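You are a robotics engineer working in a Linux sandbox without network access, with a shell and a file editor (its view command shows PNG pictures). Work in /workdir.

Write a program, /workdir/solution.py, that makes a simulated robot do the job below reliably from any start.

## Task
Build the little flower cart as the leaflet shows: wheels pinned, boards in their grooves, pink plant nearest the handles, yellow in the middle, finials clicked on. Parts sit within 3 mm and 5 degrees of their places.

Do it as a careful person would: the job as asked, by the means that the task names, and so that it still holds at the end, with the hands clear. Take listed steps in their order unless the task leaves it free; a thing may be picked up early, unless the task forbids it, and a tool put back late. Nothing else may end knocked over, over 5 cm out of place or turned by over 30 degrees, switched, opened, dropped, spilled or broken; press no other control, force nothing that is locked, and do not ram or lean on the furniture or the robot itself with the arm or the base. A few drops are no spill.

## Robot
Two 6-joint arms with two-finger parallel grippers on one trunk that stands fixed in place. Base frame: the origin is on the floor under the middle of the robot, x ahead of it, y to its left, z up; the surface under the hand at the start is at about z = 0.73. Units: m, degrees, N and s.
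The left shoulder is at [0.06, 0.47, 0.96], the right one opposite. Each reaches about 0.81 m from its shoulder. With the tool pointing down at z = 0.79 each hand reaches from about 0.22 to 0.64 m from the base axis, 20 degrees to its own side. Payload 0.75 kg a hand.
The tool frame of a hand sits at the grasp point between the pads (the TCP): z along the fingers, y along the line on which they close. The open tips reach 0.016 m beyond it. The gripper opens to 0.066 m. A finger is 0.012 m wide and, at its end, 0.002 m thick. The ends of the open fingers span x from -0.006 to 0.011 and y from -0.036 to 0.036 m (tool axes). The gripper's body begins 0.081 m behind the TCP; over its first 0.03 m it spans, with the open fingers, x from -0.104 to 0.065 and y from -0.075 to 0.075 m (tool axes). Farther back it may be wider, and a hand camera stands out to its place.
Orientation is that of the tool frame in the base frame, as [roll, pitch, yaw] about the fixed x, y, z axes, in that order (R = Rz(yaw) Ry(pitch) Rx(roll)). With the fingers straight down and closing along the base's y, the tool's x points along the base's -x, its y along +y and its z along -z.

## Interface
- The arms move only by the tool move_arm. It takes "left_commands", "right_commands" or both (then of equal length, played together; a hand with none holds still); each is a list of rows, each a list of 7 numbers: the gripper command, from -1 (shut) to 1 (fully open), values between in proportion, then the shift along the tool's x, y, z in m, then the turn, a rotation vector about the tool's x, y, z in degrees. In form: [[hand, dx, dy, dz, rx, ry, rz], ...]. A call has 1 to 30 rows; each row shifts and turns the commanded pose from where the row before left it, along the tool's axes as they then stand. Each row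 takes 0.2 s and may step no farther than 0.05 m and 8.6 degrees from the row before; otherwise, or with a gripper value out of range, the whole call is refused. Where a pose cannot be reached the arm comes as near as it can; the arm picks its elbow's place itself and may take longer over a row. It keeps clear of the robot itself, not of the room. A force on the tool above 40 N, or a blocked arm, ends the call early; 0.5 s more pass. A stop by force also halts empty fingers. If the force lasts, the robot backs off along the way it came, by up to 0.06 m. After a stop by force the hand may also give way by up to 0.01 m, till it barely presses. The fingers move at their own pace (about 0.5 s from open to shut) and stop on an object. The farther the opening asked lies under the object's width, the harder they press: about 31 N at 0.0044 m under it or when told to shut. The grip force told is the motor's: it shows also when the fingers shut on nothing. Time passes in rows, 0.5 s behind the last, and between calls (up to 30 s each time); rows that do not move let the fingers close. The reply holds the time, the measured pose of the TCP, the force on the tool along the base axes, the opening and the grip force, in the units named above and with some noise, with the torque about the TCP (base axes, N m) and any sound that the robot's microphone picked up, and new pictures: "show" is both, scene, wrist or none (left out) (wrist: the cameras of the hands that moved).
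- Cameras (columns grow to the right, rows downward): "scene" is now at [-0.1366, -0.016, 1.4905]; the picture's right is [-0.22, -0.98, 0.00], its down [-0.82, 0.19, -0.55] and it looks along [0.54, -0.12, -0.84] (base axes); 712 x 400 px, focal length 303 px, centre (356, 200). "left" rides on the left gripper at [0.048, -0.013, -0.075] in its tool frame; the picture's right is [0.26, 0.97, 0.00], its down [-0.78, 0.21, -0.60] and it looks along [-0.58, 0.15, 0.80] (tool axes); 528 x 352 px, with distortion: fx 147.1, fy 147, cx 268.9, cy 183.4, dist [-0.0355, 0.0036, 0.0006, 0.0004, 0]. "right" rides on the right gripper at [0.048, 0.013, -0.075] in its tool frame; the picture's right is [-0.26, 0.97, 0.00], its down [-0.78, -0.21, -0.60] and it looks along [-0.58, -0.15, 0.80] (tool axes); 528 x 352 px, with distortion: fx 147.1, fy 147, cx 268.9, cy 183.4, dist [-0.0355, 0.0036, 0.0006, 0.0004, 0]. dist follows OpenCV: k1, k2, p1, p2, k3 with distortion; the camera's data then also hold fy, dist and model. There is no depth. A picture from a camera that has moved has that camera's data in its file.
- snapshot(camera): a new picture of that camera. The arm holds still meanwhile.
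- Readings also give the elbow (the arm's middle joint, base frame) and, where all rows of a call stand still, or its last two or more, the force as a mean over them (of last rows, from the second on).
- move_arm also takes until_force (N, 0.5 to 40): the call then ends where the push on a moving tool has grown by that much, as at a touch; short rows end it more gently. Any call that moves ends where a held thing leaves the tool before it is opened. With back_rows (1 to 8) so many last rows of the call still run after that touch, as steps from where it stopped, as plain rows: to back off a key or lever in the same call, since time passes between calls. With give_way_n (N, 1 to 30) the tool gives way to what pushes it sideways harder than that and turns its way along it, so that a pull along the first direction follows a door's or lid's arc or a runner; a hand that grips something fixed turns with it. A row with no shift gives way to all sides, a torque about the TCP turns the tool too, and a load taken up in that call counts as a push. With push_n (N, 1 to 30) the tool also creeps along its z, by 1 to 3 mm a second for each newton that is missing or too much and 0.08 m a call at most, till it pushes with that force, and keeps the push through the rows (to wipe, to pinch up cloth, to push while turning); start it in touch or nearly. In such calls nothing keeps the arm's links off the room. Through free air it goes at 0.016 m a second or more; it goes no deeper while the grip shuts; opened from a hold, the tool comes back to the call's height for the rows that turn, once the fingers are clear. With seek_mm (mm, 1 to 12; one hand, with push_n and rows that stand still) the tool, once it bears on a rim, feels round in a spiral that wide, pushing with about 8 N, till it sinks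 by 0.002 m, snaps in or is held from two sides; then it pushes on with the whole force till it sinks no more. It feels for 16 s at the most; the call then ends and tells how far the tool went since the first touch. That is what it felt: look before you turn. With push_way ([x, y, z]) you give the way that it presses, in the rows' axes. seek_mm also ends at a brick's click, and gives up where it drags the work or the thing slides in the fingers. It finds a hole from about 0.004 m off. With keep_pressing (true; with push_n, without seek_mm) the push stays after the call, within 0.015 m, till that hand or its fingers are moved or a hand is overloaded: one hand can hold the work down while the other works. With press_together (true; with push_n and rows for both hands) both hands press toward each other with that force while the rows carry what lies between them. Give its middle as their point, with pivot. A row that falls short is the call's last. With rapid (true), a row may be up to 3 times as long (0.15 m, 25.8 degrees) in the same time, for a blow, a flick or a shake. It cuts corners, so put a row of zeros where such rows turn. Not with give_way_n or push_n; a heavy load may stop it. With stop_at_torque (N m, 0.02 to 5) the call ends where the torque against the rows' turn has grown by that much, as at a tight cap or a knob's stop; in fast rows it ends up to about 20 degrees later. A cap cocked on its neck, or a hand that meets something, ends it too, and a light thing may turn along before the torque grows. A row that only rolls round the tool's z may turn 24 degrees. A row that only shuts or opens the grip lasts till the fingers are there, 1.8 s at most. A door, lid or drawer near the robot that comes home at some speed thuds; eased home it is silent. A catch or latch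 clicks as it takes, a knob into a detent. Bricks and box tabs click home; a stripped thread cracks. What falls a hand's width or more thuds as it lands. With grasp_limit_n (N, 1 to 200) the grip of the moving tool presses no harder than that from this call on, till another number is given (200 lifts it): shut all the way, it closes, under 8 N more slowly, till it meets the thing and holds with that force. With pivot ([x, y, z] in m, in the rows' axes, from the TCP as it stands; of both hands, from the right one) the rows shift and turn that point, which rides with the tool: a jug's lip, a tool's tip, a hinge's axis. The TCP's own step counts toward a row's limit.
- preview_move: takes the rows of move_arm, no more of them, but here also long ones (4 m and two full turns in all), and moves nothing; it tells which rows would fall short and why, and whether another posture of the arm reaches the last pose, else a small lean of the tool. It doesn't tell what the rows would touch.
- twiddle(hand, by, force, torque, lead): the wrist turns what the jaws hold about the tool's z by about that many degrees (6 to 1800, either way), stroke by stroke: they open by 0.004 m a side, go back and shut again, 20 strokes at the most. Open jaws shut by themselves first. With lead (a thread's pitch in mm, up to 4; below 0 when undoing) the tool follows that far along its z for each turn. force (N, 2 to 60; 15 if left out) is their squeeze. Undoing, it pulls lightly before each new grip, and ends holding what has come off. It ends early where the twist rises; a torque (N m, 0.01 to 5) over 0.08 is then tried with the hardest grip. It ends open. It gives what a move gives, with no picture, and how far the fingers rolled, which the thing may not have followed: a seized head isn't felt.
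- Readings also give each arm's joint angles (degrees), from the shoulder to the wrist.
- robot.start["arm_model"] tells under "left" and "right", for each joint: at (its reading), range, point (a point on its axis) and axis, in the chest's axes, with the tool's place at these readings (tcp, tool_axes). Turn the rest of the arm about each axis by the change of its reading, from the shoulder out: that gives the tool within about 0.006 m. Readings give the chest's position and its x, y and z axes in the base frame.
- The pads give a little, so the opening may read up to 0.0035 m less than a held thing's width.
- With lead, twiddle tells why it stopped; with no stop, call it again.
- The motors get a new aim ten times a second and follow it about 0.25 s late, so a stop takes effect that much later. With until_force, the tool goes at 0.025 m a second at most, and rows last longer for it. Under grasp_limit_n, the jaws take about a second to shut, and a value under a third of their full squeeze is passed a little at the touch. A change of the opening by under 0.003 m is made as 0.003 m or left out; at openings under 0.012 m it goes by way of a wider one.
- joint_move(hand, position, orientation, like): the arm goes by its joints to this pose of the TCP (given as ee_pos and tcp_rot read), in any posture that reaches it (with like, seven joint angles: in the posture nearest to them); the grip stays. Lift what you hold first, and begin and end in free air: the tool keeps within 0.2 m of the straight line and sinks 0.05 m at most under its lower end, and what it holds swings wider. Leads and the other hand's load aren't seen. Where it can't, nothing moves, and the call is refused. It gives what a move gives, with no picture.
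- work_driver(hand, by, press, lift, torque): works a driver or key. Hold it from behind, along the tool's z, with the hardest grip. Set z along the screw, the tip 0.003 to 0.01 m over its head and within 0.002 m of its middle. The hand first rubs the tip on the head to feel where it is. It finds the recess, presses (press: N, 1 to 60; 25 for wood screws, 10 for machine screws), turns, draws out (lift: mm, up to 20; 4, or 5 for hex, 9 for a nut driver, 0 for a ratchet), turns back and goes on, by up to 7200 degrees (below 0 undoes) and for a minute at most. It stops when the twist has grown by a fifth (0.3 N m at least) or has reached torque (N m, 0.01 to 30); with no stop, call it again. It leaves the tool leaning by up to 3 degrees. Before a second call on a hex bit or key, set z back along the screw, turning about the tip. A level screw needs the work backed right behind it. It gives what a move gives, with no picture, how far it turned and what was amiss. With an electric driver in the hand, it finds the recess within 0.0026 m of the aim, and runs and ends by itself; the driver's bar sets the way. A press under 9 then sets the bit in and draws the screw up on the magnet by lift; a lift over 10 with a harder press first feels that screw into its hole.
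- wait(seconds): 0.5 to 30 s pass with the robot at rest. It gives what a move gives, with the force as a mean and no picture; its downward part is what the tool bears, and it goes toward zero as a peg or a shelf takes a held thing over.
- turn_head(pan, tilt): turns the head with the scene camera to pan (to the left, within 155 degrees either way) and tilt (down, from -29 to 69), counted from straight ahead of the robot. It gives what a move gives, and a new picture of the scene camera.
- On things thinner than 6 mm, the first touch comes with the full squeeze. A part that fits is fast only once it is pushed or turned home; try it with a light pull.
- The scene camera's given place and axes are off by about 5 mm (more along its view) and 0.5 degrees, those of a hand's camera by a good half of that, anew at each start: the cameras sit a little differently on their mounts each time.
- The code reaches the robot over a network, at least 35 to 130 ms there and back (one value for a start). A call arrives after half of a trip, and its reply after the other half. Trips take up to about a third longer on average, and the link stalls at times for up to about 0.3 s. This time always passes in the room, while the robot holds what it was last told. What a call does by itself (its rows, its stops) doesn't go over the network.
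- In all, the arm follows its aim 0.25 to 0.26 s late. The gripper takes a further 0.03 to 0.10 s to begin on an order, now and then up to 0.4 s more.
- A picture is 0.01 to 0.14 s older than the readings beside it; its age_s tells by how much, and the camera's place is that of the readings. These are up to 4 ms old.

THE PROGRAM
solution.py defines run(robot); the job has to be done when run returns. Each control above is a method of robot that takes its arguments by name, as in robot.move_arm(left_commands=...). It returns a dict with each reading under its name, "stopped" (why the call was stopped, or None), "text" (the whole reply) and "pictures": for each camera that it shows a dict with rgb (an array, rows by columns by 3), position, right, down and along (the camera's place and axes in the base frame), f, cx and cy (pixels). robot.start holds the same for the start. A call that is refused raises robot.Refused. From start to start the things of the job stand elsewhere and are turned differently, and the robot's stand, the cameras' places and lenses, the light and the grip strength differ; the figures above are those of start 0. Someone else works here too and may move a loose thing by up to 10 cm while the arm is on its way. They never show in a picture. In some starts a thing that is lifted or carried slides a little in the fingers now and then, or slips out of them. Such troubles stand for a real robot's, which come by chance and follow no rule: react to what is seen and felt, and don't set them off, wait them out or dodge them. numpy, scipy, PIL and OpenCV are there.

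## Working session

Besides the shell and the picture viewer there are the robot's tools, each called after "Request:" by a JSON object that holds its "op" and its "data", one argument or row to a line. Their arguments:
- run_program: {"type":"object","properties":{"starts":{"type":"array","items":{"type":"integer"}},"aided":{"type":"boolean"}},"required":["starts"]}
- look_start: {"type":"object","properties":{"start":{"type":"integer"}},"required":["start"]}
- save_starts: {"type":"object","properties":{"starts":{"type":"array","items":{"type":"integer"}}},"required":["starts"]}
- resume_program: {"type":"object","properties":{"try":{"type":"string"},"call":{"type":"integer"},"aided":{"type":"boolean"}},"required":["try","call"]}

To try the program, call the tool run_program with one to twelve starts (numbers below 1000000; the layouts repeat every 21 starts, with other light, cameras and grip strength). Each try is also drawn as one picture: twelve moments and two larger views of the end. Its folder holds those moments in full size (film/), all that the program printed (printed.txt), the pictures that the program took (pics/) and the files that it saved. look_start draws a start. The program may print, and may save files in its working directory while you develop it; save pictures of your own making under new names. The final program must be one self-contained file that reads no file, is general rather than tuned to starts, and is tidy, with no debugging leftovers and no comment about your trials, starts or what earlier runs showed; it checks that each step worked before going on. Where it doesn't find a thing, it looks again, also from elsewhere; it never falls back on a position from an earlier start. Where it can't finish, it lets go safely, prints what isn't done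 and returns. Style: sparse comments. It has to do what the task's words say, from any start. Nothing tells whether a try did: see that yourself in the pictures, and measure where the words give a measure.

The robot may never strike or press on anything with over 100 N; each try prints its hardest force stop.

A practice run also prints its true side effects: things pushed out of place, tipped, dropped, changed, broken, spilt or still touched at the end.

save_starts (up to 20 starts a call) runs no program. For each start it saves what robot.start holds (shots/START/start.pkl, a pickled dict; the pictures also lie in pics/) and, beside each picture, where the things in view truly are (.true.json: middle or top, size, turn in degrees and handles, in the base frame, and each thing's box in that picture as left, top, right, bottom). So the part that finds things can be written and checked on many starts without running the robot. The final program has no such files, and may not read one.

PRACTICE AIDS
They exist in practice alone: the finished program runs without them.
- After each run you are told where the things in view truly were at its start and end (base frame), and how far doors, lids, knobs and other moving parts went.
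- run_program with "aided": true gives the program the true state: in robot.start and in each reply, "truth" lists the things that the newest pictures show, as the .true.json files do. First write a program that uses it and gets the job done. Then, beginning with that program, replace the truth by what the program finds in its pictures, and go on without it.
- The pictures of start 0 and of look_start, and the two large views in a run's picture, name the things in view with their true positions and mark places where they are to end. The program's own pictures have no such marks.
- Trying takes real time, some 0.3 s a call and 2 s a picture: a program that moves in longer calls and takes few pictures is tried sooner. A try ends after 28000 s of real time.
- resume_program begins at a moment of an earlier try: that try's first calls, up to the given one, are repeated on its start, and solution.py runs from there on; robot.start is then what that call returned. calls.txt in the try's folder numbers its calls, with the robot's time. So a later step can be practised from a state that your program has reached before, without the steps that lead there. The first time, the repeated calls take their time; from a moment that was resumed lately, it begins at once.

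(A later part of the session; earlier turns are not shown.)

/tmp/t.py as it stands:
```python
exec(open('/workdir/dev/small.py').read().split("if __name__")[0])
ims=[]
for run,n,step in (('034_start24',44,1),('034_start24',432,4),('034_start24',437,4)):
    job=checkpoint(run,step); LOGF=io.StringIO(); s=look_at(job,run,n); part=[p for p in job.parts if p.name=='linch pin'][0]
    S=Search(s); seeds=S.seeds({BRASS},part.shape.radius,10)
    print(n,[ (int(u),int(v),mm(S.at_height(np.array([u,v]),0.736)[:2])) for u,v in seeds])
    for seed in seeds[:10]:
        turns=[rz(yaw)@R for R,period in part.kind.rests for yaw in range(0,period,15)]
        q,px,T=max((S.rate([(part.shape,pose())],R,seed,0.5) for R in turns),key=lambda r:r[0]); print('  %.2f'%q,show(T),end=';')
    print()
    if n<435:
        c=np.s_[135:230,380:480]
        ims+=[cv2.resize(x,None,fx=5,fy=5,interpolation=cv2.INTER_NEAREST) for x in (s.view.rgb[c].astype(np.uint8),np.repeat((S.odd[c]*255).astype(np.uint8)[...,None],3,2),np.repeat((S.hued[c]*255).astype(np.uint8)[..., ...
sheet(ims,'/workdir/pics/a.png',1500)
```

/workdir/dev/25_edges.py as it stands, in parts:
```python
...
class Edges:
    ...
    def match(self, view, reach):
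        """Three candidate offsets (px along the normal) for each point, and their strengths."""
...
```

View /workdir/pics/a.png

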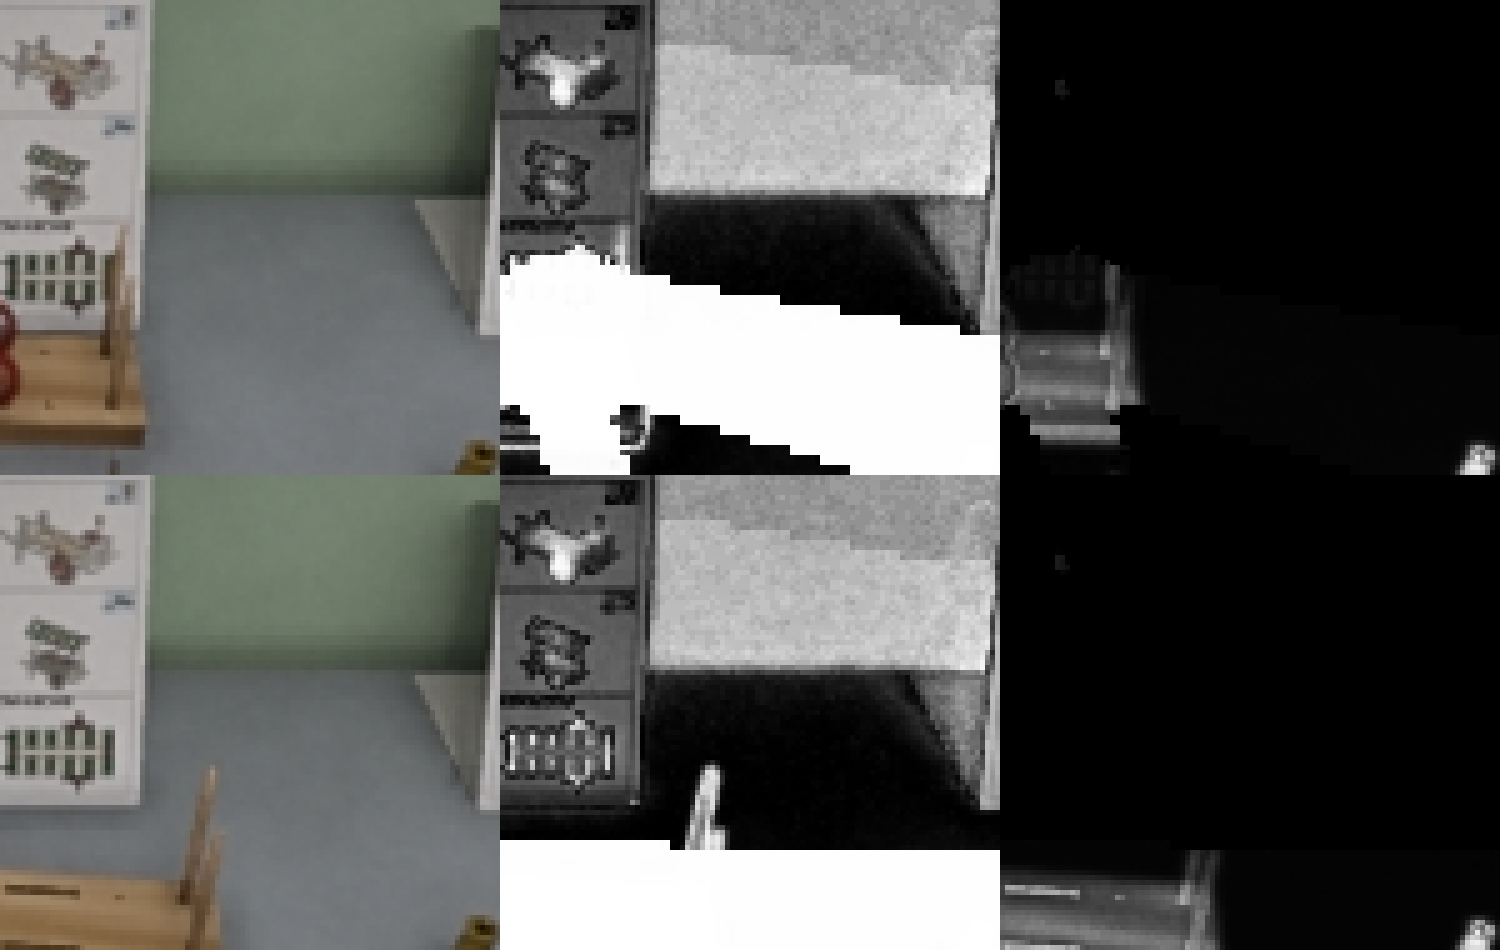

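```bash
cd /workdir; sed -i 's/job=checkpoint(run,step); LOGF=io.StringIO(); s=look_at/job=checkpoint(run,step); LOGF=io.StringIO(); [a.stands_at(pose(a.shoulder*(1,1.17,1)+(0.24,0,0.09),ry(180))) for a in job.arms]; s=look_at/; s/135:230,380:480/200:280,380:480/' /tmp/t.py; python /tmp/t.py | head -4
```

```text
44 [(473, 232, '[546.9,-439.2]'), (476, 225, '[582.7,-462.3]'), (467, 266, '[396.3,-370.5]'), (463, 260, '[420.4,-364.1]'), (431, 240, '[508.5,-272.1]'), (475, 263, '[408.2,-401.4]'), (402, 231, '[552.4,-170.6]'), (325, 148, '[1151.9,175.7]'), (470, 256, '[437.,-393.4]'), (400, 205, '[696.7,-180.3]')]
  -0.08 [537.4 -427.3 735.7 | 90.0 90.0 0.0];  -0.07 [579.5 -465.3 735.7 | -90.0 90.0 0.0];  -0.38 [411.6 -367.7 735.7 | -0.0 90.0 0.0];  -0.22 [429.8 -375.0 735.7 | 60.0 90.0 0.0];  -0.02 [508.7 -278.8 735.7 | -90.0 90.0 0.0];  -0.19 [418.7 -402.8 735.7 | -180.0 90.0 0.0];  -0.13 [543.2 -167.3 735.7 | 30.0 90.0 0.0];  -0.96 [1158.9 191.6 735.7 | -30.0 90.0 0.0];  -0.25 [426.5 -401.4 735.7 | -30.0 90.0 0.0];  -0.17 [685.4 -169.1 735.7 | 75.0 90.0 0.0];
432 [(473, 232, '[546.8,-438.]'), (406, 238, '[516.4,-179.9]'), (476, 225, '[582.7,-461.]'), (463, 260, '[419.8,-363.6]'), (467, 266, '[395.7,-370.1]'), (431, 240, '[507.3,-271.]'), (475, 263, '[407.8,-401.]'), (388, 229, '[560.6,-116.6]'), (470, 256, '[436.6,-392.8]'), (391, 218, '[619.1,-133.4]')]
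  -0.08 [537.2 -426.2 735.7 | 90.0 90.0 0.0];  0.00 [514.3 -179.6 735.7 | -0.0 90.0 0.0];  -0.08 [576.4 -452.5 735.7 | 75.0 90.0 0.0];  -0.23 [429.3 -374.4 735.7 | 60.0 90.0 0.0];  -0.38 [411.0 -367.2 735.7 | -0.0 90.0 0.0];  -0.08 [507.6 -280.3 735.7 | -90.0 90.0 0.0];  -0.18 [418.4 -402.4 735.7 | -180.0 90.0 0.0];  -0.27 [564.8 -102.8 735.7 | -60.0 90.0 0.0];  -0.25 [426.2 -400.9 735.7 | -30.0 90.0 0.0];  -0.30 [608.0 -141.4 735.7 | 105.0 90.0 0.0];
```

View /workdir/pics/a.png

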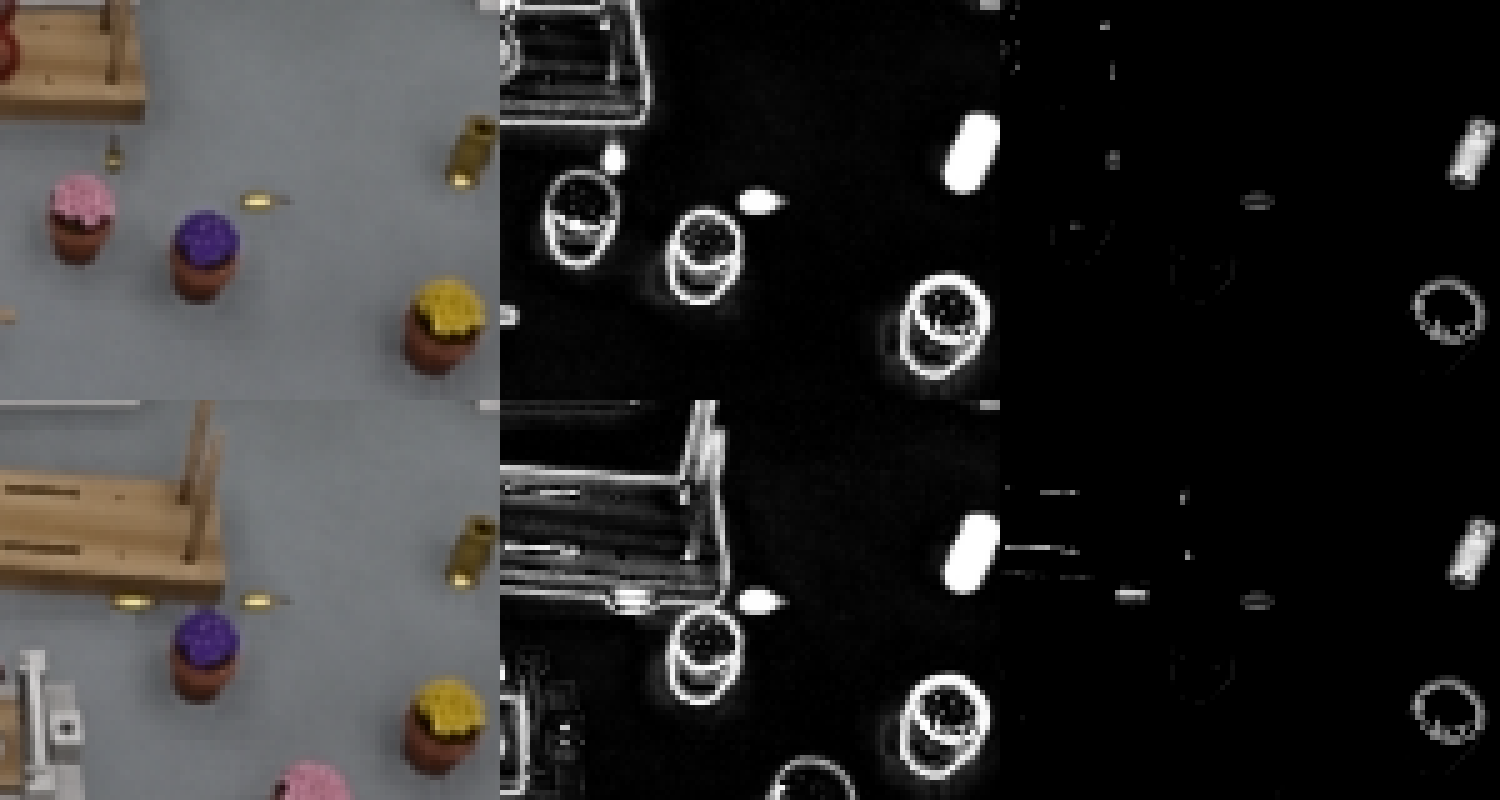

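```bash
cd /workdir; grep -h RECOVER runs/03[0-4]_start*/log.txt | sed 's/^#[0-9]* [0-9]*s RECOVER //; s/in row [0-9]* //; s/; the commanded.*//' | sort | uniq -c | sort -rn; grep -B3 "is not home" runs/03[0-4]_start*/log.txt | grep -v "  @" | cut -c1-150; grep -h "RELEASED" runs/034_start*/log.txt | python -c "
import sys,re,numpy as np,collections
D=collections.defaultdict(list)
for l in sys.stdin:
    m=re.match(r'\S+ \S+ RELEASED (.*?) (\[\[.*?\]\])',l); a=np.array(eval(m[2])); D[m[1].split()[-1] if 'board' not in m[1] else m[1]].append(np.abs(a).max(0))
for k,v in D.items(): print(k,len(v),np.round(np.percentile(v,[50,90,100],axis=0),1).tolist())
"
```

```text
     33 the purple plant is not to be seen
     23 no hand can get at the linch pin
     11 the finial sticks
     11 no hand can get at the pole
     11 no hand can get at the canopy
     11 left arm: it found no way there; nothing moved
     10 the tail board does not go in
     10 right arm: it found no way there; nothing moved
     10 no hand can get at the pink plant
      9 no hand can get at the wheel
      8 the finial is not where it was
      7 the pink plant is not where it was
      6 the linch pin is not to be seen
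      5 left arm: stopped (left hand): the held thing left the tool
      4 the linch pin is not where it was
      4 right arm: stopped (right hand): the held thing left the tool
      3 missed the finial
      3 a purple plant has come off
      2 the side board is not to be seen
      2 the purple plant sticks
      2 the purple plant is not where it was
      2 the chassis is not where it was
      2 missed the wheel
      1 the yellow plant sticks
      1 the yellow plant is not where it was
      1 the wheel sticks
      1 the side board is not where it was
      1 the side board is not home
      1 the right arm cannot reach so far
      1 the finial slipped out
      1 missed the linch pin
      1 left arm: stopped (left hand): the arm was blocked (hand on the robot's body)
runs/034_start29/log.txt-#712 823s touch [[-0.6,-0.2,-33.5],[-0.6,-0.2,-34.1]] 
runs/034_start29/log.txt:#725 842s RECOVER the side board is not home
wheel 24 [[0.1, 0.3, 0.2], [0.2, 0.8, 0.3], [0.3, 1.2, 0.3]]
pin 24 [[0.0, 0.1, 0.1], [0.1, 0.1, 0.1], [0.1, 0.1, 0.2]]
tail board 10 [[0.2, 0.0, 0.2], [0.3, 0.1, 0.3], [0.4, 0.1, 0.3]]
side board 18 [[0.0, 0.2, 0.2], [0.1, 0.3, 0.2], [0.1, 0.5, 0.3]]
plant 27 [[0.1, 0.0, 0.1], [0.1, 0.1, 0.3], [0.3, 0.2, 0.3]]
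pole 18 [[0.1, 0.0, 0.0], [0.1, 0.1, 0.1], [0.2, 0.1, 0.1]]
canopy 9 [[0.1, 0.2, 0.2], [0.3, 0.6, 0.3], [0.3, 0.8, 0.4]]
finial 18 [[0.1, 0.1, 0.4], [0.2, 0.3, 0.5], [0.3, 0.4, 0.5]]
```

```bash
cd /workdir && wc -l dev/*.py && cat dev/45_search.py
```

```text
   109 dev/10_math.py
   279 dev/20_solid.py
   199 dev/25_edges.py
    83 dev/30_shapes.py
   109 dev/40_world.py
   216 dev/45_search.py
   276 dev/50_arm.py
   325 dev/55_plan.py
   294 dev/60_eyes.py
   146 dev/65_fit.py
   424 dev/70_job.py
    41 dev/ba.py
    33 dev/base0.py
    49 dev/base1.py
    11 dev/build.py
    21 dev/dryall.py
    22 dev/dryho.py
     7 dev/ed.py
    35 dev/ident.py
    40 dev/kin.py
     9 dev/lay.py
    40 dev/lib.py
    12 dev/mont.py
   115 dev/off.py
   186 dev/old_edges.py
   228 dev/old_solid.py
    14 dev/ov.py
    15 dev/p0.py
    22 dev/pinfind.py
    27 dev/pinset.py
    34 dev/pintest.py
    20 dev/plot.py
    71 dev/shapes0.py
    27 dev/sm.py
    42 dev/small.py
     8 dev/t1.py
    20 dev/t10.py
    14 dev/t2.py
    14 dev/t3.py
    38 dev/t4.py
     9 dev/t5.py
    18 dev/t6.py
    46 dev/t7.py
    30 dev/t8.py
    47 dev/t9.py
     6 dev/w.py
    31 dev/why.py
   173 dev/wrap.py
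    21 dev/zoom.py
  4056 total


# ---------------------------------------------------------------- reading one picture

def unlike(seen, expected, shiny=False):
    """From 0 to 1, how little two log colours agree."""
    d = seen - expected
    light, tint = d.mean(-1), expected.std(-1) * 1.73
    return 1 - np.exp(-0.5 * (((d * d).sum(-1) - 3 * light ** 2) / (0.06 + (0.15 + 0.12 * shiny) * tint) ** 2 + (light / (0.3 + 0.4 * shiny)) ** 2))


def on_bench(points):
    return (abs(points[..., 0] - 0.54) < 0.34) & (abs(points[..., 1] - 0.07) < 0.58)


def resting(shape, R, height=TABLE):
    return pose((0, 0, height - (shape.hull @ R.T)[:, 2].min()), R)


ROUND_ABOUT = np.array([rz(a)[:2, 0] for a in range(0, 360, 6)])


def lattice(xs, ys):
    return np.stack(np.meshgrid(xs, ys), -1).reshape(-1, 2)


class Sight:
    """A picture compared with the model of the world."""

    def __init__(self, world, camera, view):
        self.world, self.camera, self.view, self.found, self.amiss = world, camera, view, [], []

    def log(self):
        pixels = lattice(*(np.arange(5, n, 10) for n in self.view.size))
        far, colour, _, _ = self.cast(pixels)
        bare = pixels[(colour == GREY) & on_bench(self.eye() + self.rays(pixels) * far[:, None])]
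        return np.log(self.view.rgb * self.balance(bare) + 25).astype(np.float32)

    def balance(self, bare):
        """A smooth gain that turns the bare table grey."""
        def terms(pixels):
            u, v = ((pixels - bare.mean(0)) / self.view.size[0] * 4).T
            return np.c_[np.ones_like(u), np.tanh(u), np.tanh(v), np.tanh(u * u)]

        if len(bare) < 60:
            return self.camera.gain
        gains, A = np.log(COLOURS[GREY] / (self.view.sample(self.view.rgb, bare) + 1)), terms(bare)
        k = np.r_[[np.median(gains, 0)], np.zeros((3, 3))]
        self.camera.gain = np.exp(k[0])
        for _ in range(4):
            w = np.exp(-((gains - A @ k) ** 2).sum(1) / 0.06)
            k = np.linalg.solve((A.T * w) @ A + np.diag([1e-3, 1, 1, 1]) * (0.02 * w.sum() + 1), (A.T * w) @ gains)
        return np.exp(terms(lattice(*map(np.arange, self.view.size))) @ k).reshape(self.view.rgb.shape)

    def eye(self):
        return self.camera.pose()[:3, 3]

    def rays(self, pixels):
        return self.view.rays(pixels) @ self.camera.pose()[:3, :3].T

    def cast(self, pixels, without=()):
        return cast(self.world.bodies(without), self.eye(), self.rays(pixels))

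    def trace(self, *things):
        solids, camera = self.world.solids(), self.camera
        J = np.concatenate([node.jacobian() for node in (camera, *things)])
        rough = [sigmas(0.12, 0.06 + 0.003 / t.shape.radius) * (3 if isinstance(t.parent, Thing) else 1) for t in things]
        noise = np.diag(np.concatenate([sigmas(0.05, 0.04), *rough]) ** 2)
        riders = [i for i, t in enumerate(solids) if camera.parent and t.rides_on(camera.parent)]
        fit = Fit(self.view, camera.pose(), self.world.bodies(), list(map(solids.index, things)), J @ self.world.P @ J.T + noise, riders)
        fit.J, fit.noise = J, noise
        return fit

    def fit(self, *things, doubting=()):
        """Fits the things' edges, corrects the world by them and returns those that were found.

        After a poor match it tries again, less sure of those in `doubting`.
        """
        fit = self.trace(*things).run()
        if doubting and fit.seen > 10 and fit.match < 0.66:
            kept = self.world.P.copy()
            for node in doubting:
                node.unsettle()
            bold = self.trace(*things).run()
            if bold.good.any() and bold.match > fit.match + 0.05 + 2 / fit.seen and bold.score > 1.15 * fit.score + 2:
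                fit = bold
            else:
                self.world.P = kept
        if fit.good.any():
            self.world.correct(fit.J, fit.noise, fit.y, fit.after)
        found = list(itertools.compress(things, fit.good))
        self.found += found
        self.amiss += [t for t, seen, match in zip(things, fit.edges.seen, fit.matches) if seen > 55 and match < 0.2]
        return found

    def assume(self, thing, trust=1.0):
        """Takes the picture to show a thing where it is expected."""
        fit = self.trace(thing)
        self.world.correct(fit.J, fit.noise, fit.y, fit.foreseen(trust))

    def presence(self, thing):
        """From -1 (its place looks empty) to 1 (it looks as it should); 0 also if that cannot be seen."""
        points = put(inv(self.camera.pose()) @ thing.pose(), thing.shape.hull)
        if (points[:, 2] < 0.01).all():
            return 0.0
        uv = np.clip(self.view.project(points[points[:, 2] > 0.01]), 1, self.view.size - 2)
        pixels = lattice(*np.linspace(uv.min(0), uv.max(0), 30).T)
        _, colour, normal, which = self.cast(pixels)
        k = which == self.world.solids().index(thing)
        if not k.any():
            return 0.0
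        behind = self.cast(pixels[k], [thing])[1:3]
        there, gone, seen = shade(colour[k], normal[k]), shade(*behind), self.view.sample(self.log, pixels[k])
        plain = (seen.mean(1) > np.log(60)) & (colour[k] != behind[0])
        room = (unlike(there, gone) * plain).sum() + 4 * 900 / (np.ptp(uv, axis=0).prod() + 1)
        return ((unlike(seen, gone) - unlike(seen, there, colour[k] == BRASS)) * plain).sum() / room

    def around(self, thing):
        """The shares of a ring round a small thing that are hidden, and that show more of its colour."""
        middle = put(inv(self.camera.pose()) @ thing.pose(), thing.shape.centre)
        ring = middle + ROUND_ABOUT @ frame(middle)[:, :2].T * (thing.shape.radius + 0.004)
        pixels = self.view.project(ring)
        _, colour, normal, _ = self.cast(pixels, [thing])
        hidden, seen, own = (colour == BLACK) | ~self.view.shows(ring), self.view.sample(self.log, pixels), thing.shape.colour[0]
        alike = unlike(seen, shade(own, 0.6 * EZ), own == BRASS) < unlike(seen, shade(colour, normal)) - 0.2
        return hidden.mean(), (alike & ~hidden).mean()


class Search:
    """Looks in a picture for what the known bodies do not explain."""

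    def __init__(self, sight):
        self.view, self.log, self.eye, self.rays = sight.view, sight.log, sight.eye(), sight.rays
        size = tuple(int(n) for n in self.view.size)
        pixels = lattice(*(np.arange(0.5, n, 2) for n in size))
        far, colour, normal, _ = sight.cast(pixels)
        maps = far, on_bench(self.eye + self.rays(pixels) * far[:, None]) & (colour != BLACK), colour == GREY, shade(colour, normal)
        self.far, self.bench, self.bare, expected = (
            cv2.resize(x.reshape(size[1] // 2, size[0] // 2, -1).astype(np.float32), size, interpolation=cv2.INTER_NEAREST)
            for x in maps)
        shadows = expected - 0.35, *(np.roll(expected, by, (0, 1)) for by in ((2, 0), (-2, 0), (0, 2), (0, -2)))
        self.odd = np.min([unlike(self.log, x) for x in (expected, *shadows)], 0)

    def at_height(self, pixel, z):
        ray = self.rays(pixel)
        return self.eye + ray * (z - self.eye[2]) / min(ray[2], -0.05)

    def strangers(self):
        """Boxes round whatever else stands on the table, each as tall as it could be."""
        odd = cv2.morphologyEx((self.odd * self.bench * self.bare > 0.5).astype(np.uint8), cv2.MORPH_OPEN, np.ones((4, 4)))
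        count, labels = cv2.connectedComponents(odd)
        boxes = []
        for label in range(1, count):
            x, y, z = np.transpose([self.at_height(pixel, TABLE) for pixel in np.argwhere(labels == label)[::3, ::-1]]) / MM
            if min(np.ptp(x), np.ptp(y)) > 35:
                boxes.append(Shape([box(UNKNOWN, (x.min(), x.max()), (y.min(), y.max()), (z[0], z[0] + min(np.ptp(x), 120)))]))
        return boxes

    def seeds(self, colours, radius, count):
        """Pixels at the middle of unexplained patches of these colours and about this size."""
        self.hued = np.maximum(self.odd - np.min([unlike(self.log, shade(c, 0.6 * EZ), c == BRASS) for c in colours], 0), 0).astype(np.float32)
        reach = self.view.f[0] * radius / np.percentile(self.far[self.bench > 0], 30)
        near, wide = (cv2.GaussianBlur(self.hued, (0, 0), max(1.0, reach / 3) * k) for k in (1, 2.5))
        blobs, seeds = (near - (1.5 if radius < 0.03 else 0.5) * wide) * self.bench, []
        while len(seeds) < count and blobs.max() > 0.01:
            v, u = np.unravel_index(blobs.argmax(), blobs.shape)
            seeds.append(np.array([u, v], float))
            cv2.circle(blobs, (int(u), int(v)), int(reach * 0.8) + 3, 0, -1)
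        return seeds

    def rate(self, parts, R, pixel, span):
        """Slides a picture of the parts, turned by R, about a pixel. Returns the best (quality, pixel, pose)."""
        shape = parts[0][0]
        T = resting(shape, R)
        centre = put(T, shape.centre)
        middle = self.at_height(pixel, centre[2])
        size = min(self.view.f[0] * shape.radius / np.linalg.norm(middle - self.eye), 150)
        stride = max(size / 16, 0.7)
        grid = lattice(*[np.arange(-22, 23) * stride] * 2)
        placed = shifted(T, middle - centre)
        depth, colour, normal, which = cast([(s, placed @ U) for s, U in parts], self.eye, self.rays(pixel + grid))
        mask = (which >= 0).reshape(45, 45).astype(np.uint8)
        gap, band = (2 * int(px / stride + 0.7) + 1 for px in (0.8 + size / 30, 2.8 + size / 7))
        ring = cv2.dilate(mask, np.ones((band, band))) > cv2.dilate(mask, np.ones((gap, gap)))
        inner, outer = (k[::len(k) // n + 1] for k, n in ((np.flatnonzero(mask), 250), (np.flatnonzero(ring), 100)))
        if not len(inner) or not len(outer):
            return -1.0, pixel, placed
        shifts = pixel + lattice(*[np.linspace(-1, 1, 11) * (span * size + 1)] * 2)
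        at, sample = shifts[:, None] + grid[inner], self.view.sample
        shown = (sample(self.far, at) > depth[inner] - 0.01) & ((at > 0) & (at < self.view.size - 1)).all(-1)
        gain = sample(self.odd, at) - unlike(sample(self.log, at), shade(colour[inner], normal[inner]), colour[inner] == BRASS)
        quality = (gain * shown).sum(1) / np.maximum(shown.sum(1), 0.6 * len(inner))
        around = shifts[:, None] + grid[outer]
        quality -= (0.3 * sample(self.odd, around) + 0.4 * sample(self.hued, around)).mean(1) * ring.sum() / mask.sum()
        best = quality.argmax()
        return quality[best], shifts[best], shifted(T, self.at_height(shifts[best], centre[2]) - centre)

    def find(self, parts, rests, near=None):
        """Likely poses of the parts on the table, as (quality, pose), the best first.

        `rests` holds (orientation, period of its heading in degrees); the first part carries the others.
        """
        found, radius = [], parts[0][0].radius
        colours = {int(c) for shape, _ in parts for c in shape.colour} - {DARK, WHITE} or {WHITE}
        for seed in self.seeds(colours, radius, 6 if radius > 0.1 else 10):
            if near is not None and np.linalg.norm(self.at_height(seed, near[2]) - near) > 0.04 + radius:
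                continue
            turns = [rz(yaw) @ R for R, period in rests for yaw in range(0, period, 15)]
            quality, pixel, T = max((self.rate(parts, R, seed, 0.5) for R in turns), key=lambda r: r[0])
            for step in (8, 4) if quality > -0.1 else ():
                quality, pixel, T = max((self.rate(parts, rz(yaw) @ T[:3, :3], pixel, step / 50)
                                         for yaw in (0, -step, step)), key=lambda r: r[0])
            if quality > 0 and on_bench(T[:3, 3]):
                found.append((quality, T))
        return sorted(found, key=lambda r: -r[0])
```

```bash
cd /workdir && cat dev/60_eyes.py
```

```text
# ---------------------------------------------------------------- finding and watching the parts

ON_TABLE = sigmas((10, 10, 0.1), (0.05, 0.05, 5))
RACKED = {'wheel rack': [(name, (x, y, z), R) for y in (-30, 30) for name, x, z, R in
                         (('wheel', -45, 52, rx(90)), ('pole', 65, 6, UPRIGHT), ('linch pin', 15, 27, UPRIGHT))],
          'board rack': [(name, (0, y, 25), UPRIGHT) for name, y in (('side board', -50), ('side board', 0), ('tail board', 50))]}


class Part(Thing):
    def __init__(self, world, name):
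        self.kind, self.inspected, self.dropped, self.last_seen = KINDS[name], False, False, None
        super().__init__(world, name, self.kind.shape)

    def middle(self):
        return put(self.pose(), self.shape.centre)

    def held(self):
        return isinstance(self.parent, Arm)

    def lose(self):
        self.last_seen = self.middle() if self.found() else self.last_seen
        self.parent, self.T, self.inspected = None, None, False

    def unsettle(self):
        if self.held():
            self.loosen(sigmas((3, 0.2, 3), (1, 9, 1)), PAD)
        else:
            self.loosen(sigmas(1.5, 2.5) if self.parent else ON_TABLE / 2.5)

    def level(self):
        """Takes it as standing flat on the table again."""
        d = np.r_[0, 0, TABLE - self.T[2, 3], cross(self.T[:3, 2], EZ)]
        self.set(None, nudged(self.T, d), ON_TABLE / 10)


class Eyes:
    def __init__(self, robot):
        self.robot, self.world = robot, World()
        world = self.world
        self.arms = [Arm(world, robot, side) for side in ('left', 'right')]
        self.head = Thing(world, 'scene')
        Thing(world, 'plinth', PLINTH, T=pose((0, 0, TABLE)))
        self.leaflet = Thing(world, 'leaflet', LEAFLET, T=pose((0.76, 0.1, TABLE)))
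        self.racks = [Part(world, name) for name in RACKED]
        self.parts = [Part(world, name) for name in ('canopy', 'chassis', *(c + ' plant' for c in PLANTS), 'finial', 'finial')]
        (self.canopy, self.cart), self.surveyed = self.parts[:2], False
        for rack in self.racks:
            for name, place, R in RACKED[rack.name]:
                self.parts.append(Part(world, name))
                self.parts[-1].set(rack, pose(np.multiply(place, MM), R), sigmas((0.7, 0.7, 0.3), 1))

    def other(self, arm):
        return self.arms[arm is self.arms[0]]

    def loose(self):
        return [p for p in self.racks + self.parts if p.parent is None]

    def group(self, part):
        """A part with the larger things that ride on it."""
        return [part] + [p for p in self.parts if p is not part and p.rides_on(part) and p.shape.radius > 0.03]

    def route(self, arm, posture, more=(), effort=1500):
        return None if posture is None else Room(arm, more=more).route(posture, arm.beads(), effort)

    def go(self, arm, posture, more=()):
        way = self.route(arm, posture, more)
        if way is None:
            raise Trouble(f'no free way for the {arm.side} arm')
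        arm.follow(way)

    def park(self, arm, more=()):
        posture = arm.reach(pose(arm.shoulder * (1, 1.17, 1) + (0.24, 0, 0.09), ry(180)))
        if abs(posture - arm.posture()).max() > 5:
            self.go(arm, posture, more)
        arm.open_wide()

    def park_both(self, more=()):
        for arm in sorted(self.arms, key=lambda arm: arm.load is not None):
            self.park(arm, more)

    def sight(self, arm=None):
        camera = arm.camera if arm else self.head
        if arm:
            arm.call('wait', seconds=0.5)
        view = View(self.robot.snapshot(camera=camera.name)['pictures'][camera.name])
        if camera.T is None:
            camera.set(None, view.told, sigmas(5, 0.5))
        return Sight(self.world, camera, view)

    def look(self, arm, *parts):
        """A picture from a hand. The fingers and the larger things in it set the camera's place right."""
        sight = self.sight(arm)
        if not arm.load:
            sight.fit(*arm.fingers)
        marks = [p for p in self.racks + self.parts if p.found() and p.shape.radius > 0.03 and not any(map(p.rides_on, self.arms))]
        marks = marks and list(itertools.compress(marks, sight.trace(*marks).edges.seen > 6))
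        if marks:
            sight.fit(*marks, doubting=[arm, *marks])
        for part in self.loose():
            if part in sight.amiss and part.shape.radius > 0.09:
                self.find_anew(part, sight)
        for part in parts:
            if part not in sight.found:
                sight.fit(part, doubting=[part])
        return sight

    def places(self, part, found, eye):
        """The finds that no other thing takes up, with their doubts. What was dropped may lie on another thing."""
        others, points = [p for p in self.racks + self.parts if p.found() and p is not part], skin(part.shape, 0.008, 0)[:, :3]
        for quality, T in found:
            middle, rise = put(T, part.shape.centre[None]), 0
            if part.dropped:
                towards, bodies = (eye - middle[0]) / (eye - middle[0])[2], [(p.shape, p.pose()) for p in others]
                while gaps(bodies, put(T, points) + towards * rise, 0).min() < -0.002:
                    rise += 0.003
                T = shifted(T, towards * rise)
            if gaps([(p.shape, p.pose()) for p in others if p.name == part.name or not part.dropped], middle, 0)[0] > 0.01:
                yield quality, T, ON_TABLE + (rise > 0) * sigmas((0, 0, 8), (10, 10, 0))

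    def find(self, part, sight, near=None):
        """Searches a picture for a part on the table."""
        riders = [(p.shape, p.T) for p in self.parts if p.parent is part]
        part.lose()
        found = Search(sight).find([(part.shape, pose())] + riders, part.kind.rests, near)
        for quality, T, sigma in itertools.islice(self.places(part, found, sight.eye()), 3):
            trials = []
            for U in (T, T @ pose(R=rz(180)))[:1 + (part is self.cart or part in self.racks)]:
                part.set(None, U, sigma)
                trials.append((sight.trace(part).run(1000).score + 5 * (U is T), U))
            part.set(None, max(trials, key=lambda trial: trial[0])[1], sigma)
            if part.shape.radius < 0.05:
                part.loosen(sigmas(0, (0, 0, 15)))
                sight.assume(part, 0.06)
            fits, close = sight.fit(part), sight.camera is not self.head
            hidden, alike = sight.around(part) if part.shape.radius < 0.03 else (0, 0)
            if alike < 0.1 and (fits or not close) and sight.presence(part) + quality > (0.25 if close or not fits else 0.14):
                part.inspected = close and hidden < 0.2
                self.world.strangers = [s for s in self.world.strangers if s.distance(part.middle()[None])[0] > 0.005]
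                return True
        part.T = None
        return False

    def find_anew(self, part, sight):
        """Searches for a thing that seems to have shifted; it keeps its place unless another is found."""
        T = part.T
        if not self.find(part, sight):
            part.set(None, T, ON_TABLE / 2)

    def glance(self):
        """Checks from the head that the loose things are where they were, and searches for the others."""
        sight = self.sight()
        for part in self.loose():
            if part.found():
                presence, fit = sight.presence(part), sight.trace(*self.group(part)).run(300)
                if presence < -0.1 or fit.seen > 40 and fit.match < 0.45 and presence < 0.4:
                    part.lose()
                elif fit.seen > 40 and fit.match < 0.3:
                    self.find_anew(part, sight)
        for part in self.loose():
            if not part.found():
                self.find(part, sight)
        return sight

    def overview(self):
        self.park_both()
        sight = self.glance()
        self.world.strangers = Search(sight).strangers()
        return sight

    def views(self, arm, target, near, far, room, cost):
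        """Postures with a free view of a point: the best for each of eight sides."""
        tools, ways, distance = viewpoints(arm, target, near, far)
        cost = cost(ways) + arm.strain(tools) * 0.4 + distance / 0.03
        k = np.flatnonzero(cost < np.inf)
        if not len(k):
            return []
        points = np.einsum('nij,mj->nmi', tools[k, :3], np.c_[OUTPOSTS, np.ones(len(OUTPOSTS))]).reshape(-1, 3)
        gap = np.minimum(gaps(room.bodies, points, 0), points[:, 2] - TABLE).reshape(len(k), -1).min(1)
        k = k[gap > 0.022]
        sides, balls, found = np.arctan2(ways[k, 1], ways[k, 0]) // (np.pi / 4), hand_beads(WIDEST), []
        for side in np.unique(sides):
            for i in sorted(k[sides == side], key=cost.take)[:25]:
                free = cast(room.bodies, target - ways[i] * distance[i], ways[i:i + 1])[0][0] > distance[i] - 0.03
                if free and room.clearance([arm.postures(tools[i])], balls) > 0.015:
                    found.append((cost[i], arm.postures(tools[i])))
                    break
        return sorted(found, key=lambda view: view[0])

    def peer(self, point, arms=None, near=0.14, side=np.zeros(3)):
        """A look at a point from above, or rather from one side, with the hand that gets there best; None if none does."""
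        views = [(cost, i, posture) for i, arm in enumerate(self.arms) if arm in (arms or self.arms) and not arm.load
                 for cost, posture in self.views(arm, point, near, 0.3, Room(arm, alone=True), lambda ways: 6 * ways @ (EZ + side))]
        for _, i, posture in sorted(views, key=lambda view: view[0])[:3]:
            self.park(self.arms[1 - i])
            way = self.route(self.arms[i], posture)
            if way:
                self.arms[i].follow(way)
                self.arms[i].open_wide()
                return self.look(self.arms[i])
        return None

    def foresee(self, arm, posture, things, measure):
        """What a measure of doubt would come to after a picture of the things from this posture."""
        world, kept = self.world, (arm.q, arm.drift, self.world.P.copy(), None)
        arm.stands_at(chain(arm.shoulder, posture - arm.offsets)[2])
        for thing in things:
            Sight(world, arm.camera, arm.view).assume(thing)
        doubt = measure()
        arm.q, arm.drift, world.P, arm.known = kept
        return doubt

    def survey(self):
        self.park_both([(Shape([box(UNKNOWN, (200, 900), (-600, 600), (730, 900))]), pose())])
        self.robot.turn_head(pan=0, tilt=42)
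        self.leaflet.T = None
        sight = self.overview()
        found = Search(sight).find([(Shape([box(WHITE, (0, 3), (-210, 210), (0, 60))]), pose()), (LEAFLET, pose())], [(UPRIGHT, 1)])
        found = [T[:3, 3] for _, T in found if T[0, 3] > 0.68] + [(0.75, 0, TABLE)]
        self.leaflet.set(None, pose(found[0]), sigmas((15, 25, 0.1), (0.05, 2, 2)))
        sight.fit(self.leaflet)
        for arm, rack in zip(self.arms, self.racks[::-1]):
            for thing, near in ((self.cart, 0.24), (rack, 0.2), (rack, 0.14)):
                sight = thing.found() and self.peer(thing.middle(), [arm], near)
                for part in self.racks + self.parts if sight else ():
                    if part.found() and not part.inspected and (part in sight.found or part.parent in sight.found):
                        presence = sight.presence(part)
                        part.inspected = presence > 0.3
                        if part.parent and presence < -0.25:
                            part.lose()
        self.surveyed = True

    def sits(self, part, holder, T, least=0.05):
        """Whether close looks show a part at T on a rack or on the cart."""
        part.set(holder, T, sigmas(1, 1.5))
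        evidence = 0
        for side in (0 * EX, 0.7 * EY, -0.7 * EY):
            sight = self.peer(part.middle(), side=side)
            if sight:
                if part not in sight.found and part.shape.radius > 0.03:
                    sight.fit(part, doubting=[part])
                evidence += sight.presence(part)
            if abs(evidence) > 0.3:
                break
        part.inspected = evidence > least
        if not part.inspected:
            part.parent = part.T = None
        return part.inspected

    def lies(self, part):
        """Whether a close look shows a part on the table about where it is taken to be."""
        place = part.middle()
        sight = self.peer(place, near=0.13 + part.shape.radius * 0.6)
        part.inspected = bool(sight) and (part in sight.found and sight.presence(part) > 0.3 or self.find(part, sight, place))
        return part.inspected

    def racked(self, part):
        """Whether a missing part is in one of the free places of its rack."""
        for rack in self.racks:
            for name, place, R in RACKED[rack.name]:
                T = pose(np.multiply(place, MM), R)
                if name == part.name and not any(p.parent is rack and np.linalg.norm(p.T[:3, 3] - T[:3, 3]) < 0.015 for p in self.parts):
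                    self.inspect(rack)
                    if self.sits(part, rack, T):
                        return True
        return False

    def inspect(self, part):
        """Makes sure of a part from close by; searches for it if it is not there."""
        if part.held():
            return
        if part.parent:
            self.inspect(part.parent)
        if part.found() and (part.inspected or (self.sits(part, part.parent, part.T) if part.parent else self.lies(part))):
            return
        hint = part.last_seen
        for attempt in range(2):
            self.overview()
            if part.found() and self.lies(part):
                return
            part.lose()
            if not attempt and hint is not None and self.racked(part):
                return
        places = lattice((0.3, 0.48, 0.66), (-0.2, -0.4, 0, 0.2, 0.4, 0.56))
        if hint is not None:
            places = [hint[:2], *sorted(places, key=lambda place: np.linalg.norm(place - hint[:2]))]
        for place, side in zip(places, itertools.cycle((0 * EX, -0.3 * EX, 0.3 * EY, -0.3 * EY))):
            sight = self.peer(np.r_[place, TABLE + 0.01], near=0.2, side=side)
            if sight and self.find(part, sight) and (part.inspected or self.lies(part)):
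                return
            part.lose()
        if not self.racked(part):
            raise Missing(f'the {part.name} is not to be seen')
```

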